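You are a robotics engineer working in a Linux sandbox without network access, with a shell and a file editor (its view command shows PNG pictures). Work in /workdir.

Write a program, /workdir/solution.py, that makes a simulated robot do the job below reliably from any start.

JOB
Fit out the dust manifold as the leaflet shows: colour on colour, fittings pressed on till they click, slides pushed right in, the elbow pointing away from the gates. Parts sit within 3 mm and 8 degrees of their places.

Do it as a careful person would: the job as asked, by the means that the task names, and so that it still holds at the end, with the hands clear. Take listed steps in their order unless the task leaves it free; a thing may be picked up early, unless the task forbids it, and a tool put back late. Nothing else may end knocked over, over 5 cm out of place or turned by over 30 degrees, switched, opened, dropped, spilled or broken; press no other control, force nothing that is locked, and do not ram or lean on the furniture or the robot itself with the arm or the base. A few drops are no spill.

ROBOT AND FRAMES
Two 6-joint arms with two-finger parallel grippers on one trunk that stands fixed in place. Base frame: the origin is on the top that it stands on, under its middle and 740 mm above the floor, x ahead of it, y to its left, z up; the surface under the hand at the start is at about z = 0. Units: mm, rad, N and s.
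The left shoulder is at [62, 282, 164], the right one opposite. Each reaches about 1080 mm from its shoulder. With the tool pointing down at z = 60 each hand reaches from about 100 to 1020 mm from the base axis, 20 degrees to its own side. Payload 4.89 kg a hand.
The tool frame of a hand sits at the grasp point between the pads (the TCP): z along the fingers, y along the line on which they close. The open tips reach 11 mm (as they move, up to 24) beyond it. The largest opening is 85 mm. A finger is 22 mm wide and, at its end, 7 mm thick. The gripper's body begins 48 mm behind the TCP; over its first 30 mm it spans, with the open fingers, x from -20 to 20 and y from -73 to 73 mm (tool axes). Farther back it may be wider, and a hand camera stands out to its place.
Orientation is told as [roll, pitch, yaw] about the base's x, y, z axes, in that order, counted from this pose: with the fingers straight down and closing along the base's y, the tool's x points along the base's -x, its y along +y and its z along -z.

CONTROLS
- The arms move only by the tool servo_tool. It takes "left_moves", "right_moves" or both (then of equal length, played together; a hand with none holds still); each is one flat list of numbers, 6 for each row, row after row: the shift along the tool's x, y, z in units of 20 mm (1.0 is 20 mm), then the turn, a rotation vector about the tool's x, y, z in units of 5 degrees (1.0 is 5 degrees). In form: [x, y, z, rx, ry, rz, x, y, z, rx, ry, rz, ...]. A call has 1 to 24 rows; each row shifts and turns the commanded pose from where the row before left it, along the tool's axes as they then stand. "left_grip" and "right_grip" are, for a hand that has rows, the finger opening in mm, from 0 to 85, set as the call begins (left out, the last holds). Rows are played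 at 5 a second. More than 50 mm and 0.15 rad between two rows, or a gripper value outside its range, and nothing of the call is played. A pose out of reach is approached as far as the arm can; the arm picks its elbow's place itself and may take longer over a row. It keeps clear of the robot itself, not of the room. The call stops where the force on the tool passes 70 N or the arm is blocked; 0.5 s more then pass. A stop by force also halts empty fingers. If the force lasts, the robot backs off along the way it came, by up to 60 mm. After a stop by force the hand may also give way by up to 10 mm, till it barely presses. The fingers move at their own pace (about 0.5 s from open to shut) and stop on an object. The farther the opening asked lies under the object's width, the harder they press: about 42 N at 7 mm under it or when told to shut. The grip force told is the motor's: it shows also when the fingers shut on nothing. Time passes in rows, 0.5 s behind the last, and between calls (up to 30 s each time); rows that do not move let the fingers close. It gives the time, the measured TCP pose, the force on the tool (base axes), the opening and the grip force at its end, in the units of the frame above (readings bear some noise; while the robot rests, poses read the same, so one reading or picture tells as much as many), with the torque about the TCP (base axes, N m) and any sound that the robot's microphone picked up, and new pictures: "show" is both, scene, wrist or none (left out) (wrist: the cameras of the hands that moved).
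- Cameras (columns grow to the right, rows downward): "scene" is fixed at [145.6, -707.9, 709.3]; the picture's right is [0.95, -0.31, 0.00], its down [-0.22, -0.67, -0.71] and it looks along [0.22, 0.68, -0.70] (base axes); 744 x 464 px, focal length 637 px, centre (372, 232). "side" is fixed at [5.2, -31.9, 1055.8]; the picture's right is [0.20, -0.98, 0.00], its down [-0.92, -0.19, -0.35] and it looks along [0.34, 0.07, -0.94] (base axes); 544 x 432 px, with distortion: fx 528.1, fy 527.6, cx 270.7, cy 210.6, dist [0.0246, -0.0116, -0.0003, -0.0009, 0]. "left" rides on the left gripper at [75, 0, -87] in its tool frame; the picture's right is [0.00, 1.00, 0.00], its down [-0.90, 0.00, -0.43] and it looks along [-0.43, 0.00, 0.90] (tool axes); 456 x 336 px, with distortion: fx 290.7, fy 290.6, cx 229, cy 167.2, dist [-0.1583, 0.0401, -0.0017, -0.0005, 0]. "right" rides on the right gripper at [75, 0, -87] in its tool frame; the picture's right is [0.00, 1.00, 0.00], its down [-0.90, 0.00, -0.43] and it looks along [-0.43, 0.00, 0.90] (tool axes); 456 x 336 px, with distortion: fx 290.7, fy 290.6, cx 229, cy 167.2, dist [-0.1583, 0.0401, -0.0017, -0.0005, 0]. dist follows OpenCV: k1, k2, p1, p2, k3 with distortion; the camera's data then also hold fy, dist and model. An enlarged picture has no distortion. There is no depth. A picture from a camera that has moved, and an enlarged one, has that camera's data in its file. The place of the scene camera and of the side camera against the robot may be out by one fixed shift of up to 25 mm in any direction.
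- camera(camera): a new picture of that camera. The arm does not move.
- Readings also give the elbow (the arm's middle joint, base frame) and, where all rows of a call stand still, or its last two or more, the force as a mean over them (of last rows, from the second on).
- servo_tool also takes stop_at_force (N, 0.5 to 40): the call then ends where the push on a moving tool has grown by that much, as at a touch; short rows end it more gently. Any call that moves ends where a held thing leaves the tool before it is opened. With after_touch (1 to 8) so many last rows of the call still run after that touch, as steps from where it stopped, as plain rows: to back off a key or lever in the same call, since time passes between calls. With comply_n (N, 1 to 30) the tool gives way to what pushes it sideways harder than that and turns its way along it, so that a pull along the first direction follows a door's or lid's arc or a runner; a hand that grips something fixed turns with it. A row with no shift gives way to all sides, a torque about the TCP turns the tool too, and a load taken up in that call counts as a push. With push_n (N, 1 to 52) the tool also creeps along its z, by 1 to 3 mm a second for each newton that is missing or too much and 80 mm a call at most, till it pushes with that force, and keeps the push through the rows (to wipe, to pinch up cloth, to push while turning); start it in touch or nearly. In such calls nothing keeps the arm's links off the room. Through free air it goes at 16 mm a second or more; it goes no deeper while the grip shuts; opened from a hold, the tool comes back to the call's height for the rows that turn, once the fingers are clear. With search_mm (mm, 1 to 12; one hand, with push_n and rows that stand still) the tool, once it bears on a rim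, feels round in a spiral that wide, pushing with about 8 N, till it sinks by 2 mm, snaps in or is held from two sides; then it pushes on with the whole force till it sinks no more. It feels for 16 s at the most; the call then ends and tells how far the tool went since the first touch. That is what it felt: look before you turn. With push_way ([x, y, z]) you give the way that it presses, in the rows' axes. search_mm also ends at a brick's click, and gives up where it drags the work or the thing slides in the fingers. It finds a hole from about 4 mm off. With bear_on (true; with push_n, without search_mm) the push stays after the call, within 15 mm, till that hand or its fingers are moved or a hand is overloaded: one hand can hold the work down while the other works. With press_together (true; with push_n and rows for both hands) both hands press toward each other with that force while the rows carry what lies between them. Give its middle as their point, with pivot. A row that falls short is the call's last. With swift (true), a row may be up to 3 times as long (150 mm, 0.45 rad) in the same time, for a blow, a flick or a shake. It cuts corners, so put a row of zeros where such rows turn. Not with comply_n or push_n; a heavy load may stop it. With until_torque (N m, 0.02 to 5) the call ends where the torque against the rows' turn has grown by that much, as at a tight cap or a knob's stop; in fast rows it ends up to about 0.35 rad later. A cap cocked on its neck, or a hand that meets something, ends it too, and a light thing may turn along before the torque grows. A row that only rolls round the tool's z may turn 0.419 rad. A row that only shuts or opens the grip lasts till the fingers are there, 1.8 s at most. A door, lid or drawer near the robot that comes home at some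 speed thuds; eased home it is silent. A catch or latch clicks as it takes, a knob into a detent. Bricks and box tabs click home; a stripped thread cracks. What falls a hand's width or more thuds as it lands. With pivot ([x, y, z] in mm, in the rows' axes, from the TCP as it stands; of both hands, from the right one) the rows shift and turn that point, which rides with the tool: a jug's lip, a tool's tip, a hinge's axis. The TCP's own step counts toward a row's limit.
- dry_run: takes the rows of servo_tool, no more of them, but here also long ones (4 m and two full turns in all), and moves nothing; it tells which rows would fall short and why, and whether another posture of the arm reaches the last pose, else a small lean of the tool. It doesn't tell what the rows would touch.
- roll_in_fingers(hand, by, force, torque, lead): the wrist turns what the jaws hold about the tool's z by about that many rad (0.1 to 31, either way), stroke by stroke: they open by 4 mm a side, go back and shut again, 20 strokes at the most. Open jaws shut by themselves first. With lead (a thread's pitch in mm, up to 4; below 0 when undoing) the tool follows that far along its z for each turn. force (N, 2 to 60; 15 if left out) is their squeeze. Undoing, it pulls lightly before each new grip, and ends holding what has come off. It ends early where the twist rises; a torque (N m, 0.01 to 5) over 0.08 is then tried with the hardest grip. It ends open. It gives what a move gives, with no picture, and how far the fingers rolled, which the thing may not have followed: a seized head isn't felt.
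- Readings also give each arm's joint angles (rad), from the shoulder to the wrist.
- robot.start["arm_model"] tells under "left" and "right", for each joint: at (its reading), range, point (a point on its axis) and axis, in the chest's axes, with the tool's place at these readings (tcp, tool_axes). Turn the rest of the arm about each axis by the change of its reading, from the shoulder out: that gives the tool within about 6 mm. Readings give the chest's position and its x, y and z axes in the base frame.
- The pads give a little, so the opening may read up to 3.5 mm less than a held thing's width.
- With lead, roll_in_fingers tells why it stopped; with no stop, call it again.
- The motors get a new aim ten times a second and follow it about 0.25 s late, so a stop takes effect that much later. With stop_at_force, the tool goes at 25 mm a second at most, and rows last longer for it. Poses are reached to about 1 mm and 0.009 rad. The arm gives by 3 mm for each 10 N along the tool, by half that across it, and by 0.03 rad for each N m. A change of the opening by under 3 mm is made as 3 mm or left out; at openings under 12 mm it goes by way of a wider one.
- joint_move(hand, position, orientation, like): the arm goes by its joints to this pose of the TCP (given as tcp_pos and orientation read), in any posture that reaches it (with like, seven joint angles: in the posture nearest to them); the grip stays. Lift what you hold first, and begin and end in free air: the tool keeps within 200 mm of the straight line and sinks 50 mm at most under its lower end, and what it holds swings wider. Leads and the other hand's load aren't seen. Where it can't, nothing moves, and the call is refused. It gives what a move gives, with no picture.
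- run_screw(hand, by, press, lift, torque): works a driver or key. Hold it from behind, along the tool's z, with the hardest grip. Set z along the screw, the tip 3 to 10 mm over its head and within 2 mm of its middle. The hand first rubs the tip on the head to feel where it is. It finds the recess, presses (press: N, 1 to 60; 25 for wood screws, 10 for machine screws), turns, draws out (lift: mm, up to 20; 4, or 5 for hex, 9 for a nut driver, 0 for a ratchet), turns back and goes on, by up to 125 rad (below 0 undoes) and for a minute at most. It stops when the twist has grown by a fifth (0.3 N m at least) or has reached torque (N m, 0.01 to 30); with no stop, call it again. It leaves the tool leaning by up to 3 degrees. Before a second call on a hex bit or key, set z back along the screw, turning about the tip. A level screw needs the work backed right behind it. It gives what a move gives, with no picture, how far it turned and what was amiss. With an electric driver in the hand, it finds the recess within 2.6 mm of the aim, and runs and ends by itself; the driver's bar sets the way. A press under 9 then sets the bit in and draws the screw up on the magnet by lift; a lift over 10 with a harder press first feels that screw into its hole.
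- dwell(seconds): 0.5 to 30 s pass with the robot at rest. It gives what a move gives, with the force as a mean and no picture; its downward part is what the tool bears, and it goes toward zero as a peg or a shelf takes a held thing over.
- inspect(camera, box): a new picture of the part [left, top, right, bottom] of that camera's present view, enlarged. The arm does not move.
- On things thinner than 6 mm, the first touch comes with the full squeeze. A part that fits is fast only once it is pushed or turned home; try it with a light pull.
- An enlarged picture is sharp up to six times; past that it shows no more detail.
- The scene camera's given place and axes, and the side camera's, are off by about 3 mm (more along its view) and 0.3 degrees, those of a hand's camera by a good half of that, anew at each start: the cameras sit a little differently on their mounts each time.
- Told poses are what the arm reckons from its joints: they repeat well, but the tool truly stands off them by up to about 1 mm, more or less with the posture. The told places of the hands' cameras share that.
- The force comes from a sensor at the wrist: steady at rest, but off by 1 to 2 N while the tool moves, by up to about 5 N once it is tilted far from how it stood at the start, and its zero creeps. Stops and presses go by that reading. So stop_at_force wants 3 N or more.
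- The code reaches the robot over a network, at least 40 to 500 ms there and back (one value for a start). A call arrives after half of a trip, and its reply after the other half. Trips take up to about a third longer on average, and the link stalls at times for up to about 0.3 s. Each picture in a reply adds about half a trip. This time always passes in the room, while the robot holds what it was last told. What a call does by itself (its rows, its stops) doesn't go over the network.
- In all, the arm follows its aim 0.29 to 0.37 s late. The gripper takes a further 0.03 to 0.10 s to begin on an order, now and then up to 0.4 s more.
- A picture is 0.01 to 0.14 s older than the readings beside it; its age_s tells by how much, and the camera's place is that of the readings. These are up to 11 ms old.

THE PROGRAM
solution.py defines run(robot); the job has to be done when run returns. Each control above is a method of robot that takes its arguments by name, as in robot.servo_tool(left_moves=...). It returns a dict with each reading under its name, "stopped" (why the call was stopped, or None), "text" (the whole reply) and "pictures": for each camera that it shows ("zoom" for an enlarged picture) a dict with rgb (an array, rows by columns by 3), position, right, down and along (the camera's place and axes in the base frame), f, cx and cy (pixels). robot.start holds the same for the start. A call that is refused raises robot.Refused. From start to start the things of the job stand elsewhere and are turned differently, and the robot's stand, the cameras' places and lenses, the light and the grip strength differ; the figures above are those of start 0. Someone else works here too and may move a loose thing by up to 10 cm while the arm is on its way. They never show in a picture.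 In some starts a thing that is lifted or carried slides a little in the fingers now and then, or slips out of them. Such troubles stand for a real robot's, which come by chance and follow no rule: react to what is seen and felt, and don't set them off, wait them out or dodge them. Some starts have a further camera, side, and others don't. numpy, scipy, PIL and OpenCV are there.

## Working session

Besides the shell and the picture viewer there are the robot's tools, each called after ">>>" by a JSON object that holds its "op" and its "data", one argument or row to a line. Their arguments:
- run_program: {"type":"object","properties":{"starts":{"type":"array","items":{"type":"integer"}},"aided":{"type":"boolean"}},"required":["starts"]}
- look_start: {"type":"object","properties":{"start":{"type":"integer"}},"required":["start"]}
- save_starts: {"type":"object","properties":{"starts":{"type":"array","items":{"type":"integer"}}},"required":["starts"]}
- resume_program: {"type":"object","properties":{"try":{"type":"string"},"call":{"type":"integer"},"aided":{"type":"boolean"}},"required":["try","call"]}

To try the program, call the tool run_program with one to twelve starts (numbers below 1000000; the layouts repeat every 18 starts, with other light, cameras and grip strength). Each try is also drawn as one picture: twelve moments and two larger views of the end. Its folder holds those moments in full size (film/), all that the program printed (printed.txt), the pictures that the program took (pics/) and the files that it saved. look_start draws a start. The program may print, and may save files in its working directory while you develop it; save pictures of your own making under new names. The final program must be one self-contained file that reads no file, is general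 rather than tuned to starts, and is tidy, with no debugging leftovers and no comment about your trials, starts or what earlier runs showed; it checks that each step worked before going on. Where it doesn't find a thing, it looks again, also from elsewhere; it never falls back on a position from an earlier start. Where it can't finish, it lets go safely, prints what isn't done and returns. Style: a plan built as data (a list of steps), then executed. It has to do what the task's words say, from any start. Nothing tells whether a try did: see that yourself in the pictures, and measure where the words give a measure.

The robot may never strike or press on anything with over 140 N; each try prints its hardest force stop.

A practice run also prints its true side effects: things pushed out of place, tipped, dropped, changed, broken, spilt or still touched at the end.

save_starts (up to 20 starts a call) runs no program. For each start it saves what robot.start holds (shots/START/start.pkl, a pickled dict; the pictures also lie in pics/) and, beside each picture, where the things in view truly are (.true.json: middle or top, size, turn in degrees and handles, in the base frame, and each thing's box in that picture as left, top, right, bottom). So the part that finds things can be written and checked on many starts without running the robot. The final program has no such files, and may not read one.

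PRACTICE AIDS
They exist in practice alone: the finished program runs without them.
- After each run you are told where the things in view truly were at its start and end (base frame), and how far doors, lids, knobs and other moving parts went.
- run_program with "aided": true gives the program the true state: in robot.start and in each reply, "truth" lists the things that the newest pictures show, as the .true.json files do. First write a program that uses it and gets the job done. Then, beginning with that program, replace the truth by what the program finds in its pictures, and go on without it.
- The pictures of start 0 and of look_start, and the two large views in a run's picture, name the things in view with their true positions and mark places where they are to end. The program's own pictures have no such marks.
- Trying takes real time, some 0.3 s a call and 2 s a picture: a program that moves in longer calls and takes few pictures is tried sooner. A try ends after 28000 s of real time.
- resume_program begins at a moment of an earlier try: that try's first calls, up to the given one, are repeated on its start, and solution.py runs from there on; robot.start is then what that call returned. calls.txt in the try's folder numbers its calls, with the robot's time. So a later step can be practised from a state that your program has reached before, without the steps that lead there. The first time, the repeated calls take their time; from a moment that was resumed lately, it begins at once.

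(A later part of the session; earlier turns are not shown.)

```bash
cd /workdir && cat src/00_head.py src/10_geometry.py src/20_parts.py
```

```text
"""Fit out the dust manifold: caps, elbow, gates, slides and cuffs, in the leaflet's order.

The hand cameras find each thing by its colour, then by fitting its shape to the edges in an
enlarged picture. Ball models of both arms choose the hand, the grip and the way through the air.
A held part and its place are measured from one camera pose, so the camera's errors cancel.
Each step is checked by sound, feel and sight, and is tried again if it did not work.
"""
import itertools
from dataclasses import dataclass, field, replace

import cv2
import numpy as np
from scipy.sparse.csgraph import dijkstra
from scipy.spatial.distance import cdist
from scipy.spatial.transform import Rotation


# ======================================================================================
# Geometry. A pose is a 4 x 4 matrix; lengths are in mm, named angles in degrees.
# ======================================================================================

X, Y, Z = np.eye(3)
HERE = np.eye(4)
TOOL_DOWN = np.diag([-1.0, 1.0, -1.0, 1.0])


def unit(v):
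    v = np.asarray(v, float)
    return v / np.maximum(np.linalg.norm(v, axis=-1, keepdims=True), 1e-9)


def pose(rotation=None, at=(0, 0, 0)):
    T = np.eye(4)
    if rotation is not None:
        T[:3, :3] = rotation
    T[:3, 3] = at
    return T


def shift(*by):
    return pose(at=np.ravel(by))


def twist(rotvec):
    return cv2.Rodrigues(np.asarray(rotvec, float))[0]


def rotvec_of(R):
    return Rotation.from_matrix(R[:3, :3]).as_rotvec()


def turn(axis, degrees):
    return pose(twist(unit(axis) * np.radians(degrees)))


def inverse(T):
    return pose(T[:3, :3].T, -T[:3, :3].T @ T[:3, 3])


def apply(T, points):
    return np.asarray(points, float) @ T[:3, :3].T + T[:3, 3]


def angle_between(a, b):
    return np.degrees(np.arccos(np.clip(unit(a) @ unit(b), -1, 1)))


def tilt_of(T):
    return angle_between(T[:3, 2], Z)


def swing(a, b):
    """The smallest turn that takes direction a to direction b."""
    axis = np.cross(a, b)
    if np.linalg.norm(axis) < 1e-9:
        axis = np.cross(a, X if abs(unit(a)[0]) < 0.9 else Y)
    return turn(axis, angle_between(a, b))


def about(point, T):
    """The turn T, made about a point in place of the origin."""
    return shift(point) @ T @ shift(-np.asarray(point, float))


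def between(A, B, share):
    R = A[:3, :3] @ twist(share * rotvec_of(A[:3, :3].T @ B[:3, :3]))
    return pose(R, A[:3, 3] + share * (B[:3, 3] - A[:3, 3]))


def apart(A, B):
    """Distance (mm) and angle (degrees) between two poses."""
    return (np.linalg.norm(A[:3, 3] - B[:3, 3]),
            np.degrees(np.linalg.norm(rotvec_of(A[:3, :3].T @ B[:3, :3]))))


def directions(count):
    """Unit vectors spread evenly over the sphere."""
    k = np.arange(count) + 0.5
    z, a = 1 - 2 * k / count, k * np.pi * (3 - np.sqrt(5))
    r = np.sqrt(1 - z * z)
    return np.stack([r * np.cos(a), r * np.sin(a), z], 1)


def spread(points, count):
    """Indices of so many points that lie far from each other."""
    chosen, gaps = [], np.linalg.norm(points - points.mean(0), axis=1)
    for _ in range(count):
        chosen.append(np.argmax(gaps))
        gaps = np.minimum(gaps if len(chosen) > 1 else np.inf, np.linalg.norm(points - points[chosen[-1]], axis=1))
    return chosen


def corner_distance(*excess):
    """Signed distance to a solid, from how far a point lies beyond each pair of its faces."""
    outside = np.sqrt(sum(np.maximum(e, 0) ** 2 for e in excess))
    return outside + np.minimum(np.maximum.reduce(excess), 0)


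def box_distance(points, low, high, fillet=0.0):
    low, high = np.asarray(low, np.float32), np.asarray(high, np.float32)
    excess = np.abs(points - (low + high) / 2) - ((high - low) / 2 - fillet)
    return corner_distance(excess[..., 0], excess[..., 1], excess[..., 2]) - fillet


def rod_distance(points, a, b, radius):
    a, along = np.asarray(a, float), np.asarray(b, float) - a
    share = np.clip(np.sum((points - a) * along, -1) / np.sum(along * along, -1), 0, 1)
    return np.linalg.norm(points - a - share[..., None] * along, axis=-1) - radius


class Shape:
    """A rigid thing: solids give its distance field, edge samples give its look in a picture.

    An edge sample is a point, a tangent and a radius. With a radius it stands for a piece of
    a round surface, whose outline lies that far to the side of the point, wherever one looks from.
    """

    def __init__(self, spacing=2.0):
        self.spacing = spacing
        self.solids, self.hollows = [], []
        self.edges = np.zeros((0, 7))

    def add_edges(self, points, tangents, radius=0.0):
        for r in (radius, -radius) if radius else (0,):
            rows = np.column_stack([points, unit(tangents), np.full(len(points), r)])
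            self.edges = np.vstack([self.edges, rows])

    def line(self, a, b, radius=0.0):
        a, b = np.asarray(a, float), np.asarray(b, float)
        count = max(1, round(np.linalg.norm(b - a) / self.spacing))
        points = a + (np.arange(count)[:, None] + 0.5) / count * (b - a)
        self.add_edges(points, np.tile(b - a, (count, 1)), radius)

    def loop(self, corners):
        for a, b in zip(corners, corners[1:] + corners[:1]):
            self.line(a, b)

    def ring(self, radius, z, frame=HERE, thickness=0.0, arc=360):
        count = max(6, round(np.radians(arc) * (radius + thickness) / self.spacing))
        a = (np.arange(count) + 0.5) / count * np.radians(arc)
        points = np.stack([radius * np.cos(a), radius * np.sin(a), np.full(count, z)], 1)
        tangents = np.stack([-np.sin(a), np.cos(a), 0 * a], 1)
        self.add_edges(apply(frame, points), tangents @ frame[:3, :3].T, thickness)

    def box(self, low, high, fillet=0.0, edges=True):
        self.solids.append(lambda p: box_distance(p, low, high, fillet))
        ends = np.array([low, high], float) + [[fillet], [-fillet]]
        for axis, i, j in itertools.product(range(3), range(2), range(2)) if edges else ():
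            a, b = ends.copy()
            for other, end in (((axis + 1) % 3, i), ((axis + 2) % 3, j)):
                a[other] = b[other] = ends[end, other]
            self.line(a, b, fillet)

    def lathe(self, profile, frame=HERE, hollow=False, plain=()):
        """A round solid or bore along z, from (radius, z) pairs; plain pairs show no edge."""
        back = inverse(frame).astype(np.float32)
        radii, heights = np.array(profile, float).T
        middle, half = (heights[-1] + heights[0]) / 2, (heights[-1] - heights[0]) / 2 + 0.3 * hollow
        rising = heights + 1e-3 * np.arange(len(heights))

        def distance(p):
            p = p @ back[:3, :3].T + back[:3, 3]
            return corner_distance(np.hypot(p[..., 0], p[..., 1]) - np.interp(p[..., 2], rising, radii),
                                   np.abs(p[..., 2] - middle) - half)

        (self.hollows if hollow else self.solids).append(distance)
        for k, (radius, z) in enumerate(profile):
            if k not in plain:
                self.ring(radius, z, frame)
            if k and not hollow and radius == radii[k - 1]:
                self.line(*apply(frame, [heights[k - 1] * Z, z * Z]), radius)

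    def bend(self, radius, thickness, frame):
        """A quarter of a ring of round section, from the frame's x axis to its y axis."""
        back = inverse(frame).astype(np.float32)

        def distance(p):
            p = p @ back[:3, :3].T + back[:3, 3]
            tube = np.hypot(np.hypot(p[..., 0], p[..., 1]) - radius, p[..., 2]) - thickness
            return corner_distance(tube, -p[..., 0] - 1, -p[..., 1] - 1)

        self.solids.append(distance)
        self.ring(radius, 0, frame, thickness, arc=90)

    def distance(self, points, filled=False):
        """Signed distance to the surface; filled leaves the bores out."""
        points = np.asarray(points, np.float32)
        d = np.minimum.reduce([solid(points) for solid in self.solids])
        for hollow in () if filled else self.hollows:
            d = np.maximum(d, -hollow(points))
        return d

    def edge_points(self, eye):
        """Where the edge samples lie when seen from eye (in the shape's frame)."""
        centres, tangents, radii = np.split(self.edges, [3, 6], axis=1)
        sight = eye - centres
        sight -= tangents * np.sum(sight * tangents, 1, keepdims=True)
        lean = np.clip(np.abs(radii) / np.linalg.norm(sight, axis=1, keepdims=True), 0, 1)
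        return (centres + radii * np.sqrt(1 - lean ** 2) * unit(np.cross(tangents, sight))
                + np.abs(radii) * lean * unit(sight))

    def shows(self, points, eye):
        """Which points are not hidden from eye by the shape itself."""
        steps = np.array([0.4, 1, 2, 3.5, 5.5, 8, 11, 15, 19, 24, 29, 35, 42, 50, 60, 72])
        lines = points[:, None] + unit(eye - points)[:, None] * steps[:, None]
        return self.distance(lines).min(1) > -0.1

    def surface(self, count=80):
        """So many points that are spread over the edges and round surfaces."""
        points = np.vstack([self.edge_points(1000 * view) for view in directions(12)])
        return points[spread(points, count)]


# ======================================================================================
# The parts. Each frame has its origin under the part's middle and z up, as it is fitted;
# y points from the manifold's front (the gates' slots) to its back (the elbow's outlet).
# ======================================================================================

BASE_TOP = 62
COLOURS = ("red", "yellow", "blue")
SPIGOT_X = (-90, 0, 90)
FRONT_ROW, BACK_ROW = -36, 48
OUTLET = shift(0, 0, 47) @ turn(X, -90)
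ELBOW_SWAP = about((0, 24.4, 22.6), turn(Z - Y, 180))   # puts the socket where the outlet was
LEAFLET_FACE = turn(X, 60)


def add_spigot(shape, *at):
    shape.lathe([(18, 0), (18, 10.6), (16.8, 12)], shift(at), plain=(2,))
    shape.lathe([(15, 0.4), (15, 12)], shift(at), hollow=True)


def base_shape():
    shape = Shape(3.0)
    shape.box((-149.7, -84.8, 0), (149.7, 84.8, BASE_TOP))
    for x in SPIGOT_X:
        add_spigot(shape, x, FRONT_ROW, BASE_TOP)
        add_spigot(shape, x, BACK_ROW, BASE_TOP)
        shape.box((x - 24.2, -6.8, BASE_TOP), (x + 24.2, 0.2, BASE_TOP + 5.6))
    return shape


def gate_shape():
    shape = Shape()
    shape.box((-27.9, -27.9, 0), (27.9, 27.9, 26.6))
    add_spigot(shape, 0, 0, 27)
    shape.lathe([(18.4, 0), (18.4, 14)], hollow=True, plain=(1,))
    for x, y in itertools.product((-22.85, 22.85), repeat=2):
        shape.ring(2.4, 27.7, shift(x, y, 0))
    return shape


def cap_shape():
    shape = Shape()
    shape.lathe([(21.9, 0), (21.9, 16.5), (21.4, 17.4), (20, 18)], plain=(1, 3))
    shape.lathe([(18.4, 0), (18.4, 14)], hollow=True, plain=(1,))
    return shape


def cuff_shape():
    shape = Shape()
    barbs = [corner for z in (26, 32, 38, 44) for corner in ((19, z), (17.5, z + 6))]
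    shape.lathe([(22, 0), (22, 19.4), (17, 24)] + barbs, plain=(2, 5, 7, 9))   # barbs show by their grooves
    shape.line(26 * Z, 45 * Z, 18.5)
    shape.lathe([(18.4, 0), (18.4, 19), (15, 23), (15, 50)], hollow=True, plain=(1, 2))
    return shape


def elbow_shape():
    shape = Shape()
    shape.lathe([(21.9, 0), (21.9, 19.1)])
    shape.lathe([(19.45, 19.1), (19.45, 22.6)], plain=(1,))
    shape.bend(24.4, 19.45, pose(np.array([-Y, Z, -X]).T, (0, 24.4, 22.6)))
    shape.lathe([(19.45, 24.4), (19.45, 32.2)], OUTLET, plain=(0,))
    shape.lathe([(21.9, 32.2), (21.9, 43.6)], OUTLET)
    shape.lathe([(18.2, 0), (18.2, 14)], hollow=True, plain=(1,))
    shape.lathe([(17.4, 30), (17.4, 43.6)], OUTLET, hollow=True, plain=(0,))
    return shape


def slide_shape():
    shape = Shape()
    shape.box((-13.9, -13.9, 0), (13.9, 1.6, 24), fillet=2.3)
    shape.box((-21.6, 0, 0), (21.6, 51.4, 3.8))
    shape.line((-20.2, 53.3, 2), (20.2, 53.3, 2))   # the bevelled tip
    shape.line((-13, 1.7, 3.9), (13, 1.7, 3.9))     # where blade and handle meet
    return shape


def leaflet_shape():
    """The sheet's outline, with its origin at the middle of its foot, and an ample wedge for its stand."""
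    shape = Shape(8.0)
    shape.loop(list(apply(LEAFLET_FACE, [(-210, 0, 0), (210, 0, 0), (210, 306, 0), (-210, 306, 0)])))
    shape.solids.append(lambda p: np.maximum(box_distance(p, (-214, -4, -50), (214, 195, 269)),
                                             p @ LEAFLET_FACE[:3, 2] - 4))
    return shape


def tip_depth(gap):
    """How far the finger tips reach beyond the TCP at an opening."""
    return float(np.interp(gap, [0, 26, 44, 60, 72, 85], [24.8, 24.3, 22.5, 19.5, 16, 11]))


def gripper_balls(gap):
    """The gripper as rows of x, y, z, radius in the tool frame, the fingers first."""
    tip, half = tip_depth(gap), gap / 2
    pads, links = [], []
    for s in (-1, 1):
        pads += [(x, s * (half + 3.3), tip - 3.3, 3.3) for x in (-7.7, 0, 7.7)]
        pads += [(x, s * (half + 6.5), tip - back, 6.5) for x in (-4.5, 4.5) for back in (12, 20, 28, 36)]
        for x, t in itertools.product((-1, 1), np.linspace(0, 1, 4)):
            links.append((x * (8 + 5 * t), s * ((half + 7) * (1 - t) + 13 * t), (tip - 45) * (1 - t) - 82 * t, 6.5))
            links.append((x * 8, s * ((half + 25) * (1 - t) + 63 * t), tip - 53 - 46 * t, 8))
    body = [(0, y, -69, 20) for y in (-20, 0, 20)] + [(0, 0, z, 39) for z in (-105, -135)]
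    camera_and_plug = [(83, 0, -100, 21), (55, 0, -113, 12), (-44, 0, -96, 17), (-44, 0, -112, 17)]
    return np.array(pads + links + body + camera_and_plug, float)


@dataclass(eq=False)
class Grip:
    pose: np.ndarray   # of the tool, in the part's frame
    width: float
    pitch: float       # 0 from above, 90 from the side, 180 from below
    play: float = 13   # how much wider than the part the fingers open

    @property
    def opening(self):
        return self.width + self.play


def grips(frame, width, spins, pitches, reach):
    """Grips across the frame's origin. From above, the tips' corners get no deeper than reach."""
    found = []
    for spin_by, pitch in itertools.product(spins, pitches):
        a = np.radians(pitch)
        depth = (reach - 11 * abs(np.sin(a))) / np.cos(a) if abs(pitch) < 50 else 7
        T = frame @ turn(Z, spin_by) @ turn(Y, pitch) @ TOOL_DOWN @ shift(0, 0, depth - tip_depth(width))
        found.append(Grip(T, width, tilt_of(T @ TOOL_DOWN)))
    return found


def pinches(point, axis, width):
    """Grips that close along an axis through a point, from all around that axis."""
    return grips(shift(point) @ swing(Y, axis), width, (0, 180), range(-165, 181, 15), 7)


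def presses(point, gap, spins, way=-Z):
    """Finger poses in which the tips' foremost edge, as they push along way, touches a point."""
    found = []
    for spin_by, pitch in itertools.product(spins, FROM_ABOVE):
        R = turn(Z, spin_by) @ turn(Y, pitch) @ TOOL_DOWN
        if way @ R[:3, 2] > -0.01:
            edge = 11 * np.sign(np.round(way @ R[:3, 0], 2))
            found.append(Grip(shift(point) @ R @ shift(-edge, 0, -tip_depth(gap)), gap, abs(pitch)))
    return found


class Kind:
    """What things of one kind share.

    One looks the same at symmetry turns about its z axis, and is looked for at the given spins.
    It goes into its place along way, over the last depth mm. Spare grips get it out of a tight spot.
    """

    def __init__(self, shape, symmetry, spins, all_grips=(), spare_grips=(), all_presses=(), way=-Z, depth=12):
        self.shape, self.spins, self.round = shape, spins, symmetry > 4
        self.turns = np.array([turn(Z, 360 * k / symmetry) for k in range(symmetry)])
        self.points = shape.surface()
        self.middle = (self.points.min(0) + self.points.max(0)) / 2
        self.radius = np.linalg.norm(self.points - self.middle, axis=1).max()
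        self.grips, self.spare_grips = (list(filter(self.closes_freely, some)) for some in (all_grips, spare_grips))
        self.presses, self.way, self.depth = all_presses, way, depth
        self.templates = {}

    def closes_freely(self, grip):
        balls = gripper_balls(grip.width + 4)
        return np.min(self.shape.distance(apply(grip.pose, balls[:, :3]), filled=True) - balls[:, 3]) > 1

    def aligned(self, T, like):
        """Of the poses that look the same as T, the one that is turned least against another."""
        poses = T @ self.turns
        return poses[np.argmax(np.sum(poses[:, :3, :3] * like[:3, :3], (1, 2)))]

    def difference(self, A, B):
        """How far, on average, the points of the thing lie apart in two poses."""
        return np.linalg.norm(apply(A, self.points) - apply(self.aligned(B, A), self.points), axis=1).mean()

    def far_apart(self, A, B):
        return np.linalg.norm(apply(A - B, self.middle)) > 30

    def template(self, view):
        """Points and tangents, side by side, of the outline as seen from VIEWS[view]."""
        if view not in self.templates:
            eye = self.middle + 350 * VIEWS[view]
            points, tangents = self.shape.edge_points(eye), self.shape.edges[:, 3:6]
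            across = np.cross(tangents, VIEWS[view])
            shown = np.flatnonzero(self.shape.shows(points, eye) & (np.linalg.norm(across, axis=1) > 0.3))
            flat = np.hstack([np.cross(points, VIEWS[view]), 6 * np.abs(unit(across))])
            self.templates[view] = np.hstack([points, tangents])[shown[spread(flat[shown], 56)]]
        return self.templates[view]


VIEWS = directions(300)
ALL_ROUND, SQUARE = range(0, 360, 15), range(0, 360, 90)
FROM_ABOVE, FROM_ELSEWHERE = (0, 15, -15, 30, -30), (70, -70, 90, -90, 110, -110, 150, -150, 180)
PITCHES = FROM_ABOVE + FROM_ELSEWHERE

BASE = Kind(base_shape(), 1, range(0, 360, 3))
LEAFLET = Kind(leaflet_shape(), 1, np.arange(-100, -79, 1.5))
CAP = Kind(cap_shape(), 72, (0,),
           grips(shift(0, 0, 9), 44, ALL_ROUND, PITCHES[:-1], 4.5) + grips(shift(0, 0, 6), 44, ALL_ROUND, (180,), 7),
           pinches(9 * Z, Z, 18),
           presses(18 * Z, 0, ALL_ROUND))
CUFF = Kind(cuff_shape(), 72, (0,),
            grips(shift(0, 0, 10), 44, ALL_ROUND, PITCHES, 5),
            grips(shift(0, 0, 40), 38, ALL_ROUND, PITCHES, 7) + pinches(25 * Z, Z, 50),
            presses(50 * Z, 26, ALL_ROUND))
GATE = Kind(gate_shape(), 4, range(0, 90, 9),
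            grips(shift(0, 0, 15), 56, SQUARE, PITCHES, 7),
            grips(shift(0, 0, 35), 36, ALL_ROUND, PITCHES, 4) + pinches(19.5 * Z, Z, 39),
            presses(39 * Z, 26, ALL_ROUND))
SLIDE = Kind(slide_shape(), 1, range(0, 360, 9),
             grips(shift(0, -11.5, 13), 28, (90, 270), PITCHES, 8)
             + grips(shift(0, 36, 2), 43, (90, 270), FROM_ELSEWHERE, 7)
             + grips(shift(0, 22, 2), 43, (90, 270), (150, -150, 165, -165), 7),
             pinches((0, -6.1, 15), Y, 15.5) + pinches((0, -6.1, 12), Z, 24) + pinches((0, 30, 1.9), Z, 3.8),
             presses((0, -13.9, 9), 0, (90, 270), Y), way=Y, depth=50)
ELBOW = Kind(elbow_shape(), 1, ALL_ROUND,
             grips(shift(0, 0, 9), 44, ALL_ROUND, PITCHES, 3)
             + grips(OUTLET @ shift(0, 0, 37), 44, ALL_ROUND, (0, 70, -70, 90, -90, 110, -110), 8),
             grips(shift(0, 7.1, 39.9) @ turn(X, -45), 39, ALL_ROUND, (70, -70, 90, -90, 110, -110), 7),
             presses((0, 3, 63), 0, ALL_ROUND))
```

```bash
cd /workdir && cat src/30_picture.py src/40_search.py
```

```text
# ======================================================================================
# Pictures, and fitting shapes to their edges
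# ======================================================================================

class Picture:
    """A picture without distortion. camera is its pose: x to the right, y down, z along the view."""

    def __init__(self, shot, forward=0.0):
        self.f, self.centre = float(shot["f"]), np.array([shot["cx"], shot["cy"]]) - 0.5
        rgb = np.asarray(shot["rgb"])
        if np.any(shot.get("dist", 0)):
            lens, plain = (np.array([[self.f, 0, self.centre[0]], [0, fy, self.centre[1]], [0, 0, 1]])
                           for fy in (shot["fy"], self.f))
            rgb = cv2.undistort(rgb, lens, np.asarray(shot["dist"], float), None, plain)
        axes = np.column_stack([shot["right"], shot["down"], shot["along"]])
        self.camera = pose(Rotation.from_matrix(axes).as_matrix(), shot["position"]) @ shift(0, 0, forward)
        self.eye = self.camera[:3, 3]
        self.rgb, self.size = rgb.astype(np.float32), np.array(rgb.shape[1::-1])
        self.robot = np.full(rgb.shape[:2], np.inf, np.float32)   # depth of the robot, where it shows
        self.screen = self.robot                                  # the same with other things added
        self.smoothed = {}

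    def project(self, points):
        """Pixels and depths of points."""
        p = (np.asarray(points, float) - self.eye) @ self.camera[:3, :3]
        depth = np.maximum(p[..., 2], 1.0)
        return self.centre + self.f * p[..., :2] / depth[..., None], depth

    def rays(self, pixels):
        """The lines of sight through pixels, for a depth of 1."""
        xy = (np.asarray(pixels, float) - self.centre) / self.f
        return np.concatenate([xy, np.ones_like(xy[..., :1])], -1) @ self.camera[:3, :3].T

    def at_height(self, pixels, z):
        """The points of the level z that show at these pixels."""
        rays = self.rays(pixels)
        return self.eye + rays * ((z - self.eye[2]) / np.minimum(rays[..., 2:], -0.05))

    def smooth(self, sigma):
        sigma = max(0.7, round(sigma * 2) / 2)
        if sigma not in self.smoothed:
            self.smoothed[sigma] = cv2.GaussianBlur(self.rgb, (0, 0), sigma)
        return self.smoothed[sigma]

    def mark_robot(self, centres, radii):
        pixels, depths = self.project(centres)
        for k in np.argsort(radii - depths):
            if depths[k] > 1.3 * radii[k] and np.abs(pixels[k]).max() < 5000:
                size = self.f * (radii[k] + 1) * np.linalg.norm(centres[k] - self.eye) / depths[k] ** 2
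                cv2.circle(self.robot, np.int32(pixels[k]), int(size + 1), float(depths[k] - radii[k]), -1)

    def screen_with(self, things, floor=0.0):
        """Let these things hide what lies behind them, as far as they rise over the floor."""
        rays = self.rays(np.moveaxis(np.mgrid[1.5:self.size[1]:4, 1.5:self.size[0]:4][::-1], 0, -1))
        lengths, nearest = np.linalg.norm(rays, axis=-1), np.full(rays.shape[:2], np.inf, np.float32)
        for thing in things:
            near = np.linalg.norm(np.cross(rays, thing.middle - self.eye), axis=-1) < (thing.kind.radius + 3) * lengths
            depths, gaps = np.zeros(near.sum()), 0
            for _ in range(14):
                depths += gaps / lengths[near]
                gaps = np.minimum(thing.distance(self.eye + depths[:, None] * rays[near]) - 1, 500)
            met = (gaps < 1.5) & (self.eye[2] + depths * rays[near][:, 2] > floor)
            nearest[near] = np.minimum(nearest[near], np.where(met, depths + 5, np.inf))
        self.screen = np.minimum(self.robot, cv2.resize(nearest, tuple(self.size), interpolation=cv2.INTER_NEAREST))

    def shows(self, points):
        """Which points lie in the picture, and not behind its screen."""
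        pixels, depths = self.project(points)
        inside = np.all((pixels >= 3) & (pixels < self.size - 3), axis=-1)
        u, v = np.moveaxis(np.where(inside[..., None], pixels, 0).astype(int), -1, 0)
        return inside & (depths < self.screen[v, u])

    def outline(self, shape, T, every=1):
        """Points and tangents, in the shape's frame, of its edges that show in the picture."""
        eye = apply(inverse(T), self.eye)
        points, tangents = shape.edge_points(eye)[::every], shape.edges[::every, 3:6]
        shown = self.shows(apply(T, points))
        shown[shown] = shape.shows(points[shown], eye)
        return points[shown], tangents[shown]

    def match(self, T, outline, reach):
        """Look for an edge within reach (mm) to both sides of each outline point.

        Gives the points, the normals across edge and line of sight, how far along these the
        edge lies, and its strength from 0 to 1.
        """
        points, tangents = apply(T, outline[0]), outline[1] @ T[:3, :3].T
        normals = np.cross(unit(points - self.eye), tangents)
        keep = np.linalg.norm(normals, axis=1) > 0.25
        points, tangents, normals = points[keep], tangents[keep], unit(normals[keep])
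        if not len(points):
            return points, normals, np.zeros(0), np.zeros(0)
        pixels, depths = self.project(points)
        along = unit(self.project(points + tangents)[0] - pixels)
        across = along[:, ::-1] * [-1, 1]
        scale = np.sum((self.project(points + normals)[0] - pixels) * across, 1)
        per_mm = self.f / np.median(depths)
        step = max(0.6, reach * per_mm / 9)
        count = int(np.ceil(reach * per_mm / step)) + 2
        ladder = np.arange(-count, count + 1) * step
        line = pixels[:, None] + across[:, None] * ladder[:, None]
        aside = along[:, None] * max(1.0, 0.6 * per_mm)
        profile = sum(sample(self.smooth(step * 0.9), line + k * aside) for k in (-1, 0, 1)) / 3
        slope = np.linalg.norm(profile[:, 2:] - profile[:, :-2], axis=2) / (profile.mean((1, 2))[:, None] + 30)
        left, middle, right = slope[:, :-2], slope[:, 1:-1], slope[:, 2:]
        bulge = np.maximum(2 * middle - left - right, 1e-6)
        offsets = (ladder[2:-2] + step * 0.5 * (right - left) / bulge) / scale[:, None]
        strengths = np.where((middle >= left) & (middle > right), middle ** 2 / (middle ** 2 + 0.07 ** 2), 0)
        best = np.argmax(strengths * middle ** 0.25 * np.exp(-1.5 * np.minimum(np.abs(offsets) / reach, 5) ** 2), 1)
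        pick = np.arange(len(points)), best
        return points, normals, np.where(strengths[pick] > 0, offsets[pick], 0), strengths[pick]


def sample(image, pixels):
    pixels = pixels.astype(np.float32)
    return cv2.remap(image, pixels[..., 0], pixels[..., 1], cv2.INTER_LINEAR, borderMode=cv2.BORDER_REPLICATE)


FREE = np.eye(6)
LEVEL, ON_TABLE = FREE[:, [0, 1, 2, 5]], FREE[:, [0, 1, 5]]
COARSE, FINE = (6, 4, 3, 2), (2, 1.4, 1, 0.7, 0.7)


def fit(picture, shape, T, reaches=COARSE + FINE, freedom=FREE, every=1):
    """Move pose T till the shape's outline lies on the picture's edges.

    The columns of freedom are the allowed motions (shift, then turn, in the base frame's axes).
    """
    damping = freedom.T @ np.diag([1, 1, 1, 600, 600, 600]) @ freedom * 0.02
    for reach in reaches:
        outline = picture.outline(shape, T, every)
        for _ in range(2):
            points, normals, offsets, strengths = picture.match(T, outline, reach)
            if len(points) < 12:
                return T
            middle = points.mean(0)
            J = np.hstack([normals, np.cross(points - middle, normals)]) @ freedom
            move = np.zeros(J.shape[1])
            for width in (1.0, 0.5, 0.3):
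                weights = strengths / (1 + ((offsets - J @ move) / (width * reach)) ** 2) ** 2
                move = np.linalg.solve(J.T @ (J * weights[:, None]) + damping * reach ** 2, J.T @ (weights * offsets))
            move = freedom @ move
            T = shift(move[:3]) @ about(middle, pose(twist(move[3:]))) @ T
    return T


def agreement(picture, shape, T, tolerance=0.5):
    """The share of the shape's outline that lies on edges, with weight on its worst direction."""
    tolerance = max(tolerance, 1.1 * np.linalg.norm(T[:3, 3] - picture.eye) / picture.f)
    _, normals, offsets, strengths = picture.match(T, picture.outline(shape, T), 2 * tolerance)
    hits, flat = strengths * np.exp(-(offsets / tolerance) ** 2), normals @ picture.camera[:3, :2]
    shares = np.linalg.eigvals(np.linalg.solve(flat.T @ flat + 3 * np.eye(2), flat.T @ (flat * hits[:, None]))).real
    return 0.75 * shares.min() + 0.25 * shares.max()


def clutter(picture, shape, T):
    """Of the picture's edges within the shape's outline, the share that the shape does not explain."""
    pixels, depths = picture.project(apply(T, picture.outline(shape, T)[0]))
    if len(pixels) < 12:
        return 1.0
    per_mm = picture.f / np.median(depths)
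    shades = np.uint8(np.clip(100 * np.log(picture.smooth(0.35 * per_mm) / 30 + 1), 0, 255))
    edges = (cv2.Canny(shades, 90 / per_mm, 180 / per_mm, L2gradient=True) > 0) & np.isinf(picture.screen)
    inside, explained = np.zeros((2, *edges.shape), np.uint8)
    cv2.fillConvexPoly(inside, cv2.convexHull(np.int32(pixels + 0.5)), 1)
    for pixel in np.int32(pixels + 0.5):
        cv2.circle(explained, pixel, round(1.5 * per_mm), 1, -1)
    return np.sum(edges & (inside > explained)) / (np.sum(edges & (inside + explained > 0)) + 20 * per_mm)


# ======================================================================================
# Searching a picture for a thing
# ======================================================================================

def colour_shares(rgb):
    """How much each pixel is of each colour, from 0 to 1."""
    r, g, b = np.moveaxis(np.log(rgb + 4), -1, 0)
    warm, green = r - b, g - (r + b) / 2
    shares = {"red": np.clip(-green / 0.15 - 0.7, 0, 1) * (warm > 0.3),
              "yellow": np.clip(green / 0.15 - 1.5, 0, 1),
              "blue": np.clip(-warm / 0.25 - 1.3, 0, 1)}
    shares["any"], shares["board"] = np.ones_like(r), np.clip((0.25 - warm) / 0.15, 0, 1)
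    shares["grey"] = np.clip(1 - sum(shares[colour] for colour in COLOURS), 0, 1) * np.clip((0.75 - warm) / 0.3, 0, 1)
    return shares


BINS = 8   # of edge directions


def edge_maps(picture, grid, pitch, colour):
    """The picture laid on a level grid: one map for each edge direction, and one of the colour."""
    pixels, depths = picture.project(grid)
    image = sample(picture.smooth(0.7 * pitch * picture.f / np.median(depths)), pixels)
    seen = picture.shows(grid)
    seen &= np.isinf(cv2.remap(picture.screen, *np.moveaxis(np.float32(pixels), -1, 0), cv2.INTER_NEAREST))
    scale = 8 * (cv2.blur(image.mean(2), (7, 7)) + 30)[..., None]
    dx, dy = (cv2.Sobel(image, cv2.CV_32F, *order) / scale for order in ((1, 0), (0, 1)))
    double = np.sum((dx + 1j * dy) ** 2, 2)
    strength = np.abs(double) / (np.abs(double) + 0.035 ** 2) * cv2.erode(np.uint8(seen), np.ones((3, 3)))
    maps = []
    for k in range(BINS):
        facing = np.cos(np.angle(double) - 2 * np.pi * k / BINS)
        along = np.float32(strength * np.maximum(-facing, 0) ** 2)
        maps.append(cv2.GaussianBlur(cv2.dilate(along, np.ones((3, 3))), (0, 0), 1.0))
    maps = np.where(seen, np.maximum(maps - 0.4 * np.mean(maps, 0), 0), 0.12)
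    return np.uint8(255 * maps[:, ::2, ::2]), np.float32(colour_shares(image)[colour] * seen)[::2, ::2]


def orientations(kind, tilt, count):
    """Rotations with the z axis up to tilt from the vertical; count sets how close they lie."""
    axes = [Z] + [axis for axis in directions(count) if angle_between(axis, Z) < tilt]
    spins = np.array([turn(Z, angle)[:3, :3] for angle in kind.spins])
    return np.concatenate([swing(Z, axis)[:3, :3] @ spins for axis in axes])


def search(picture, thing, rotations, around, reach, count=1, distinct=None):
    """The best matches of the thing's outline, as (score, pose). It rests as high as the point around."""
    kind, side = thing.kind, 16
    small = kind.radius < 100
    pitch = 1.0 if small else 2.5
    heights = around[2] - np.min(rotations[:, 2] @ (kind.points - kind.middle).T, 1)
    level, tiles = np.median(heights), int(np.ceil(reach / (side * pitch)))
    border = int(0.8 * kind.radius / pitch)
    steps = (np.arange(2 * (tiles * side + 2 * border)) - tiles * side - 2 * border) * pitch
    grid = np.stack(np.broadcast_arrays(around[0] + steps, around[1] + steps[:, None], level), -1)
    maps, colour = edge_maps(picture, grid, pitch, thing.colour)
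    colour = np.minimum(cv2.GaussianBlur(colour, (0, 0), 0.2 * kind.radius / pitch) / 0.5, 1)
    windows = np.lib.stride_tricks.sliding_window_view(maps, (side, side), (1, 2))
    found = []
    for row, column in itertools.product(border + side * np.arange(tiles), repeat=2):
        tint = colour[row:row + side, column:column + side]
        if tint.max() < 0.5:
            continue
        middles = grid[2 * row + side, 2 * column + side] + (heights - level)[:, None] * Z
        views = np.argmax(np.einsum("ni,nij->nj", picture.eye - middles, rotations) @ VIEWS.T, 1)
        local = np.array([kind.template(view) for view in views])
        points = (local[..., :3] - kind.middle) @ rotations.transpose(0, 2, 1) + middles[:, None] - picture.eye
        ends = points + local[..., 3:] @ rotations.transpose(0, 2, 1)
        points, ends = (picture.eye[:2] + p[..., :2] * (level - picture.eye[2]) / np.minimum(p[..., 2:], -20)
                        for p in (points, ends))
        bins = np.round(np.arctan2(*(ends - points).T[::-1]).T / np.pi * BINS).astype(int) % BINS
        cells = np.round((points - grid[0, 0, :2]) / (2 * pitch) - side / 2).astype(int)
        cells = np.clip(cells, 0, windows.shape[1] - 1)
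        scores = windows[bins, cells[..., 1], cells[..., 0]].sum(1, dtype=np.uint16) * (tint / 255 / local.shape[1])
        scores = scores.reshape(len(rotations), -1)
        for k in np.argsort(-scores.max(1))[:60]:
            v, u = divmod(scores[k].argmax(), side)
            middle = middles[k] + 2 * pitch * np.array([u - side / 2, v - side / 2, 0])
            found.append((scores[k].max(), pose(rotations[k], middle) @ shift(-kind.middle)))
    best = []
    for score, T in sorted(found, key=lambda match: -match[0]):
        if len(best) < count and all(distinct(T, other) for _, other in best):
            best.append((score, T))
    return best


def rest_gap(world, thing, T):
    """How far a thing in pose T would float over the table and the other things; below 0, sink in."""
    return world.things_distance(apply(T, thing.kind.points), (thing,)).min()


def merit(world, picture, thing, T):
    """How well a loose thing in pose T explains the picture, less how unlikely that pose is."""
    kind, gap = thing.kind, rest_gap(world, thing, T)
    in_sight = min(1, picture.shows(apply(T, kind.points)).mean() / 0.75)
    leaning = np.interp(tilt_of(T), [0, 15, 26, 40], [0, 0.045, 0.045, 0.1]) * (kind is not ELBOW)
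    floating = 0.02 * max(0, -3 - gap, gap - (20 if kind is SLIDE else 12))
    unexplained = max(0, clutter(picture, kind.shape, T) - (0.25 if kind is GATE else 0.15))
    return in_sight * agreement(picture, kind.shape, T) - leaning - floating - unexplained


def recognise(world, picture, thing, around):
    """The pose, resting near a point, that explains the picture best, as (merit, pose)."""
    kind, reach = thing.kind, 32 if thing.kind is ELBOW else 16

    def best_of(poses, count):
        return sorted(((merit(world, picture, thing, T), T) for T in poses), key=lambda match: -match[0])[:count]

    rotations = orientations(kind, 181, 120) if thing.tumbled else orientations(kind, 26, 300)
    matches = search(picture, thing, rotations, around, reach, 12, lambda A, B: kind.difference(A, B) > 5)
    matches += search(picture, thing, orientations(kind, 0, 1), around, reach)
    poses = [fit(picture, kind.shape, T, (3, 2), LEVEL, every=2) for _, T in matches]
    poses = [T for _, T in best_of([fit(picture, kind.shape, T, (2.5, 1.8, 1.2), every=2) for T in poses], 4)]
    if kind is ELBOW:
        poses += [fit(picture, kind.shape, T @ ELBOW_SWAP, (4, 3, 2), every=2) for T in poses[:2]]
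    return (best_of([fit(picture, kind.shape, T, FINE[1:]) for T in poses], 1) or [(0, None)])[0]


def search_leaflet(picture):
    """The pose by the wall in which the sheet is most plainly paler than what lies around it: (score, pose)."""
    paleness = np.log(picture.smooth(1)[..., 2] + 4)
    edges = LEAFLET.shape.edges[::3]
    outward = np.cross(edges[:, 3:6], LEAFLET_FACE[:3, 2])
    places = np.array([shift(x, y, 0) for x in range(400, 600, 5) for y in range(-220, 180, 8)])
    poses = np.concatenate([places @ turn(Z, yaw) for yaw in LEAFLET.spins])
    inner, outer = (placed(poses, edges[:, :3] + side * outward) for side in (-6, 6))
    contrast = sample(paleness, picture.project(inner)[0]) - sample(paleness, picture.project(outer)[0])
    scores = np.mean(np.clip(contrast / 0.2, -1, 1) * (picture.shows(inner) & picture.shows(outer)), 1)
    return scores.max(), fit(picture, LEAFLET.shape, poses[scores.argmax()], (5, 4, 3, 2), ON_TABLE)


def lettering(picture, T):
    """How strongly letters show on the front face of a gate in pose T; None if that face is not in sight."""
    x, z = np.meshgrid(np.arange(-19, 19.1, 0.5), np.arange(4, 9.1))
    band = apply(T, np.stack([x, np.full_like(x, -28), z], -1))
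    if -T[:3, 1] @ unit(picture.eye - band.mean((0, 1))) < 0.22 or picture.shows(band).mean() < 0.95:
        return None
    rows = np.log(sample(picture.smooth(1), picture.project(band)[0]) + 10)
    ripple = np.linalg.norm(cv2.GaussianBlur(rows, (5, 3), 0) - cv2.GaussianBlur(rows, (17, 3), 0), axis=2)
    return np.median(ripple[:, 8:-8].mean(0))


def colour_share(picture, points, colour):
    """How much of a colour shows at these points."""
    points = points[picture.shows(points)]
    if not len(points):
        return 0.0
    return colour_shares(sample(picture.smooth(1), picture.project(points[None])[0]))[colour].mean()


def spigot_colours(picture, T):
    """The colours of the front row of spigots of a base in pose T, or None if they are not plain to see."""
    a = np.radians(np.arange(0, 360, 10))
    rim = np.stack([16.4 * np.cos(a), FRONT_ROW + 16.4 * np.sin(a), np.full_like(a, BASE_TOP + 12)], 1)
    shares = [{colour: colour_share(picture, apply(T, rim + x * X), colour) for colour in COLOURS} for x in SPIGOT_X]
    order = max(itertools.permutations(COLOURS), key=lambda order: sum(map(dict.get, shares, order)))
    return order if np.median(list(map(dict.get, shares, order))) > 0.3 else None
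```

```bash
cd /workdir && cat src/50_arm.py src/60_world.py
```

```text
# ======================================================================================
# The robot's body: kinematics, and balls that stand for its links
# ======================================================================================

def spin(axis, angles):
    """Rotation matrices about one of the three axes, one for each angle (rad)."""
    i, j = (axis + 1) % 3, (axis + 2) % 3
    R = np.tile(np.eye(3), (len(angles), 1, 1))
    R[:, i, i] = R[:, j, j] = np.cos(angles)
    R[:, j, i] = np.sin(angles)
    R[:, i, j] = -R[:, j, i]
    return R


class Arm:
    """One arm. The right one is the left one's mirror image, so both are worked out as a left one."""

    # base, shoulder, upper arm, elbow, forearm, and the three links of the wrist
    RADII = np.array([66, 62, 52, 58, 42, 44, 44, 42])
    BALLS = (3, 4, 9, 4, 10, 5, 4, 4)

    def __init__(self, model, chest):
        kept = [0, 1, 3, 4, 5, 6]
        points, axes = np.array(model["point"])[kept] + chest, np.array(model["axis"])[kept]
        self.mirror = np.array([1, np.sign(points[0, 1]), 1])
        self.origin = points[0] * self.mirror
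        self.upper, self.fore = (np.linalg.norm(np.cross(points[k + 1] - points[k], axes[1])) for k in (1, 2))
        self.offset = abs((points[4] - points[0]) @ axes[1])
        self.wrist = abs((points[5] - points[4]) @ axes[4])
        self.tool = abs((np.array(model["tcp"]) + chest - points[4]) @ axes[5])
        self.low, self.high = np.array(model["range"])[kept].T + [[0.11], [-0.11]]
        self.low[2], self.low[4], self.high[4] = 0.4, 0.35, np.pi - 0.35   # off the singular postures

    def chain(self, Q):
        """Tool poses (n, 4, 4) and the ends of the links' axes (n, 8, 2, 3) for joint angles (n, 6)."""
        Q = np.atleast_2d(Q)
        pan = spin(2, -Q[:, 0])
        side = -pan[:, :, 1]
        upper, fore = ((pan @ spin(1, a))[:, :, 2] for a in (Q[:, 1], Q[:, 1] + Q[:, 2]))
        bent = pan @ spin(1, Q[:, 1] + Q[:, 2] - Q[:, 3])
        R = bent @ spin(0, Q[:, 4] - np.pi / 2) @ spin(2, Q[:, 5]) @ TOOL_DOWN[:3, :3]
        shoulder = np.tile(self.origin, (len(Q), 1))
        elbow = shoulder + self.upper * upper
        first = elbow + self.fore * fore
        second = first + self.offset * side
        third = second + self.wrist * bent[:, :, 0]
        links = np.array([(shoulder * [1, 1, 0], shoulder + 15 * Z),
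                          (shoulder + 38 * side, shoulder + 158 * side),
                          (shoulder + 138 * side, elbow + 138 * side),
                          (elbow + 20 * side, elbow + 150 * side),
                          (elbow + 7 * side, first + 7 * side),
                          (first - 13 * side, second),
                          (second - 12 * bent[:, :, 0], third + 10 * bent[:, :, 0]),
                          (third - 20 * R[:, :, 2], third + 80 * R[:, :, 2])])
        T = np.tile(HERE, (len(Q), 1, 1))
        T[:, :3, :3] = R * np.outer(self.mirror, self.mirror)
        T[:, :3, 3] = (third + self.tool * R[:, :, 2]) * self.mirror
        return T, links.transpose(2, 0, 1, 3) * self.mirror

    def solve(self, T):
        """Joint angles (n, 6) for tool poses; rows of nan where the arm does not get there."""
        T = np.reshape(T, (-1, 4, 4))
        R = T[:, :3, :3] * np.outer(self.mirror, self.mirror)
        w = T[:, :3, 3] * self.mirror - self.tool * R[:, :, 2] - self.origin
        radius = np.hypot(w[:, 0], w[:, 1])
        pan = np.arctan2(w[:, 1], w[:, 0]) + np.arcsin(np.minimum(self.offset / radius, 1))
        N = spin(2, -pan) @ R @ TOOL_DOWN[:3, :3]
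        bent, lean = np.arctan2(N[:, 0, 2], N[:, 2, 2]), -np.arcsin(np.clip(N[:, 1, 2], -1, 1))
        rest = spin(0, -lean) @ spin(1, -bent) @ N
        out = w[:, 0] * np.cos(pan) + w[:, 1] * np.sin(pan) - self.wrist * np.cos(bent)
        up = w[:, 2] + self.wrist * np.sin(bent)
        cosine = (out ** 2 + up ** 2 - self.upper ** 2 - self.fore ** 2) / (2 * self.upper * self.fore)
        elbow = np.arccos(np.clip(cosine, -1, 1))
        lift = np.arctan2(out, up) - np.arctan2(self.fore * np.sin(elbow), self.upper + self.fore * np.cos(elbow))
        Q = np.stack([-pan, lift, elbow, lift + elbow - bent, lean + np.pi / 2,
                      np.arctan2(rest[:, 1, 0], rest[:, 0, 0])], 1)
        Q[np.any((Q < self.low) | (Q > self.high), 1) | (radius < self.offset + 25)] = np.nan
        return Q

    def link_balls(self, links):
        """Centres (n, k, 3) and radii (k) of balls along the links, and the link that each is on."""
        link = np.repeat(np.arange(8), self.BALLS)
        share = np.concatenate([np.linspace(0, 1, n) for n in self.BALLS])[:, None]
        return links[:, link, 0] * (1 - share) + links[:, link, 1] * share, self.RADII[link], link


def placed(T, balls):
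    """Centres (n, k, 3) of balls given in a frame, for n poses of that frame."""
    return balls[:, :3] @ T[:, :3, :3].transpose(0, 2, 1) + T[:, None, :3, 3]


# ======================================================================================
# What is known of the room, and ways through it
# ======================================================================================

class Trouble(Exception):
    """Something did not go as planned; another try may help."""


class Stuck(Exception):
    """The job cannot be finished."""


@dataclass(eq=False)
class Thing:
    name: str
    kind: Kind
    colour: str
    tumbled: bool = False         # whether it may lie any way up
    pose: np.ndarray = None       # None while its place is not known
    last_pose: np.ndarray = None  # where it was when it went missing
    front_known: bool = False     # of a gate: whether its pose tells on which side the slot is
    host: "Thing" = None          # what it is fitted to
    seat: np.ndarray = None       # its pose in the host's frame
    proud: bool = False           # whether it is in its place, but not yet right home

    @property
    def middle(self):
        return apply(self.pose, self.kind.middle)

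    def distance(self, points):
        return self.kind.shape.distance(apply(inverse(self.pose), points), filled=True)


def unseen_leaflet_distance(points):
    """Distance to all the room that the leaflet may take up, as long as it has not been found."""
    return np.maximum(box_distance(points, (420, -360, -50), (900, 320, 265)),
                      (points - 420 * X) @ unit([-np.sqrt(3), 0, 1]))


JOINT_LEVERS = np.array([600, 500, 400, 330, 330, 330])   # mm of way that a radian counts for
ARM_MARGINS = np.array([22, 22, 48, 38] + [22] * 5)       # what each link keeps from the other arm
FREE_AIR = 15                                             # clearance for fast moves


class World:
    def __init__(self, robot, things):
        self.robot, self.things = robot, {thing.name: thing for thing in things}
        self.left, self.right = self.hands = [Hand(self, side) for side in ("left", "right")]
        self.left.other, self.right.other = self.right, self.left
        self.random = np.random.default_rng(0)
        self.base, self.spigot_colours = self.things["base"], None
        self.handled = None      # the part from which a snap or a pop would come
        self.failed_grips = []   # tool poses at which no hold was got
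        self.overviews = []      # pictures of the table

    def call(self, control, **arguments):
        try:
            reply = getattr(self.robot, control)(**arguments)
        except self.robot.Refused as refusal:
            raise Trouble(f"{control} was refused: {refusal}") from None
        heard = " ".join(line for line in reply["text"].splitlines() if line.startswith("heard"))
        if self.handled and ("snap" in heard or "pop" in heard):
            self.handled.proud = heard.rfind("pop") > heard.rfind("snap")
        for hand in self.hands:
            hand.read(reply)
        return reply

    def known(self, without=()):
        return [thing for thing in self.things.values() if thing.pose is not None and thing not in without]

    def relocate(self, thing, T):
        """Note a new pose; what is fitted to the thing goes along."""
        thing.pose = T
        for part in self.things.values():
            if part.host is thing:
                self.relocate(part, None if T is None else T @ part.seat)

    def lose(self, thing):
        """Note that a thing's place is no longer known."""
        thing.last_pose, thing.tumbled = thing.pose, thing.kind is not BASE
        thing.host, thing.front_known, thing.proud = None, False, False
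        self.relocate(thing, None)

    def furniture_distance(self, points):
        """Distance to the workplace's bounds: the wall with its shelf, the side bench, the robot's middle post."""
        leaflet = self.things["leaflet"].pose   # it stands before the wall, so the wall is at least that far
        p = points - (0 if leaflet is None else max(0, leaflet[0, 3] - 465)) * X
        brackets = np.maximum(box_distance(p, (405, -325, 480), (900, 235, 900)),
                              (p - (405, 0, 598)) @ unit([-0.44, 0, -1]))
        return np.minimum.reduce([630 - p[..., 0], 1000 - np.abs(p[..., 1]), brackets,
                                  box_distance(p, (348, -345, 600), (900, 265, 900)),
                                  box_distance(points, (-900, -1400, -100), (320, -720, 170)),
                                  rod_distance(points, (0, 0, 0), (0, 0, 60), 50),
                                  box_distance(points, (-100, -27, 92), (75, 27, 111), fillet=6) + 4,
                                  rod_distance(points, (0, 0, 130), (-140, 0, 800), 20)])

    def things_distance(self, points, without=(), within=100):
        """Distance to the table and to the things on it; exact only up to within."""
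        nearest = points[..., 2].copy()
        for thing in self.known(without):
            near = np.sum((points - thing.middle) ** 2, -1) < (thing.kind.radius + within) ** 2
            if near.any():
                nearest[near] = np.minimum(nearest[near], thing.distance(points[near]))
        if self.things["leaflet"].pose is None and self.things["leaflet"] not in without:
            nearest = np.minimum(nearest, unseen_leaflet_distance(points))
        return nearest

    def clearance(self, hand, Q, gap, held=None, others=None, other_gap=None, without=()):
        """The room to spare (mm) in each posture Q, with one row for each posture of the other arm.

        held is the load's kind and its pose in the tool frame.
        """
        arm, gripper = hand.arm, gripper_balls(gap)
        T, links = arm.chain(Q)
        if held:
            gripper = np.vstack([gripper, np.pad(apply(held[1], held[0].points), ((0, 0), (0, 1)))])
        tool = placed(T, gripper)
        centres, radii, link = arm.link_balls(links)
        centres, radii = np.concatenate([centres, tool], 1), np.concatenate([radii, gripper[:, 3]])
        link = np.concatenate([link, np.full(len(gripper), 8)])
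        allowance = np.where(link < 8, 12, np.where(radii > 15, 4, 0))
        moving = link > 1
        spare = [self.things_distance(centres[:, moving], (hand.load, *without)) - (radii + allowance)[moving],
                 self.furniture_distance(centres[:, moving]) - radii[moving] - 10]
        for own, first, margin in ((0, 5, 32), (1, 5, 30), (2, 5, 30), (4, 8, 22), (5, 8, 0)):
            ends = links[:, own, :, None]
            spare.append(rod_distance(centres[:, link >= first], ends[:, 0], ends[:, 1], arm.RADII[own])
                         - radii[link >= first] - margin)
        alone = np.min([part.min(1) for part in spare], 0)
        rows = []
        for posture in [hand.other.joints] if others is None else others:
            T_other, links_other = hand.other.arm.chain(posture)
            spare = np.minimum.reduce([rod_distance(centres, *ends, radius) - np.maximum(ARM_MARGINS[link], margin)
                                       for ends, radius, margin in zip(links_other[0], arm.RADII, ARM_MARGINS)])
            balls = gripper_balls(other_gap or hand.other.gap)
            near = np.linalg.norm(centres - apply(T_other[0], -50 * Z), axis=-1) < 200
            apart_by = cdist(centres[near], placed(T_other, balls)[0]) - balls[:, 3]
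            spare[near] = np.minimum(spare[near], apart_by.min(1) - 2)
            rows.append(np.minimum(alone, (spare - radii).min(1)))
        return np.array(rows)

    def route(self, hand, goal):
        """Postures that lead to the goal posture, by straight lines in joint space."""
        def clearance(Q):
            return self.clearance(hand, Q, hand.gap, hand.held)[0]

        ends = np.array([hand.joints, goal])
        at_ends = clearance(ends)

        def is_clear(a, b):
            Q = np.linspace(a, b, int(np.linalg.norm((b - a) * JOINT_LEVERS) / 14) + 2)
            leaving = at_ends - 2 + 0.08 * cdist(Q * JOINT_LEVERS, ends * JOINT_LEVERS)
            return np.all(clearance(Q) >= np.minimum(leaving.min(1), FREE_AIR))

        if is_clear(*ends):
            return list(ends)
        tools = hand.arm.chain(ends)[0]
        raised = hand.arm.solve([shift(0, 0, up) @ T for T in tools for up in (-30, 30, 70, 120, 180)])
        folded = np.linspace(*ends, 7)
        folded[:, 1:5] = hand.rests[0][1:5]
        for count in (20, 70, 70, 70):
            share, width = self.random.uniform((-0.1, 0.1), (1.1, 0.6), (3000, 2)).T[..., None]
            scattered = ends[0] + share * (ends[1] - ends[0]) + width * self.random.normal(size=(3000, 6))
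            T = hand.arm.chain(scattered)[0]
            tame = (T[:, 2, 2] < tools[:, 2, 2].max() + 0.25) & (T[:, 2, 3] > min(*tools[:, 2, 3], 150))
            nodes = np.vstack([raised, folded, scattered[tame]])
            nodes = nodes[np.all((nodes > hand.arm.low) & (nodes < hand.arm.high), 1)][:8 * count]
            path = shortest_path(np.vstack([ends, nodes[clearance(nodes) > FREE_AIR + 10][:count]]), is_clear)
            if path:
                return path
        raise Trouble(f"no free way for the {hand.side} arm")


def shortest_path(nodes, is_clear):
    """The shortest chain of postures from the first to the second whose links are all clear, or None."""
    lengths, checked = cdist(nodes * JOINT_LEVERS, nodes * JOINT_LEVERS) + 60, {}
    while len(checked) < 300:
        before = dijkstra(lengths, indices=1, return_predecessors=True)[1]
        if before[0] < 0:
            break
        path = [0]
        while path[-1] != 1:
            path.append(before[path[-1]])
        for edge in zip(path, path[1:]):
            if edge not in checked:
                checked[edge] = is_clear(*nodes[list(edge)])
            if not checked[edge]:
                lengths[edge] = lengths[edge[::-1]] = np.inf
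                break
        else:
            return list(nodes[path])
    return None
```

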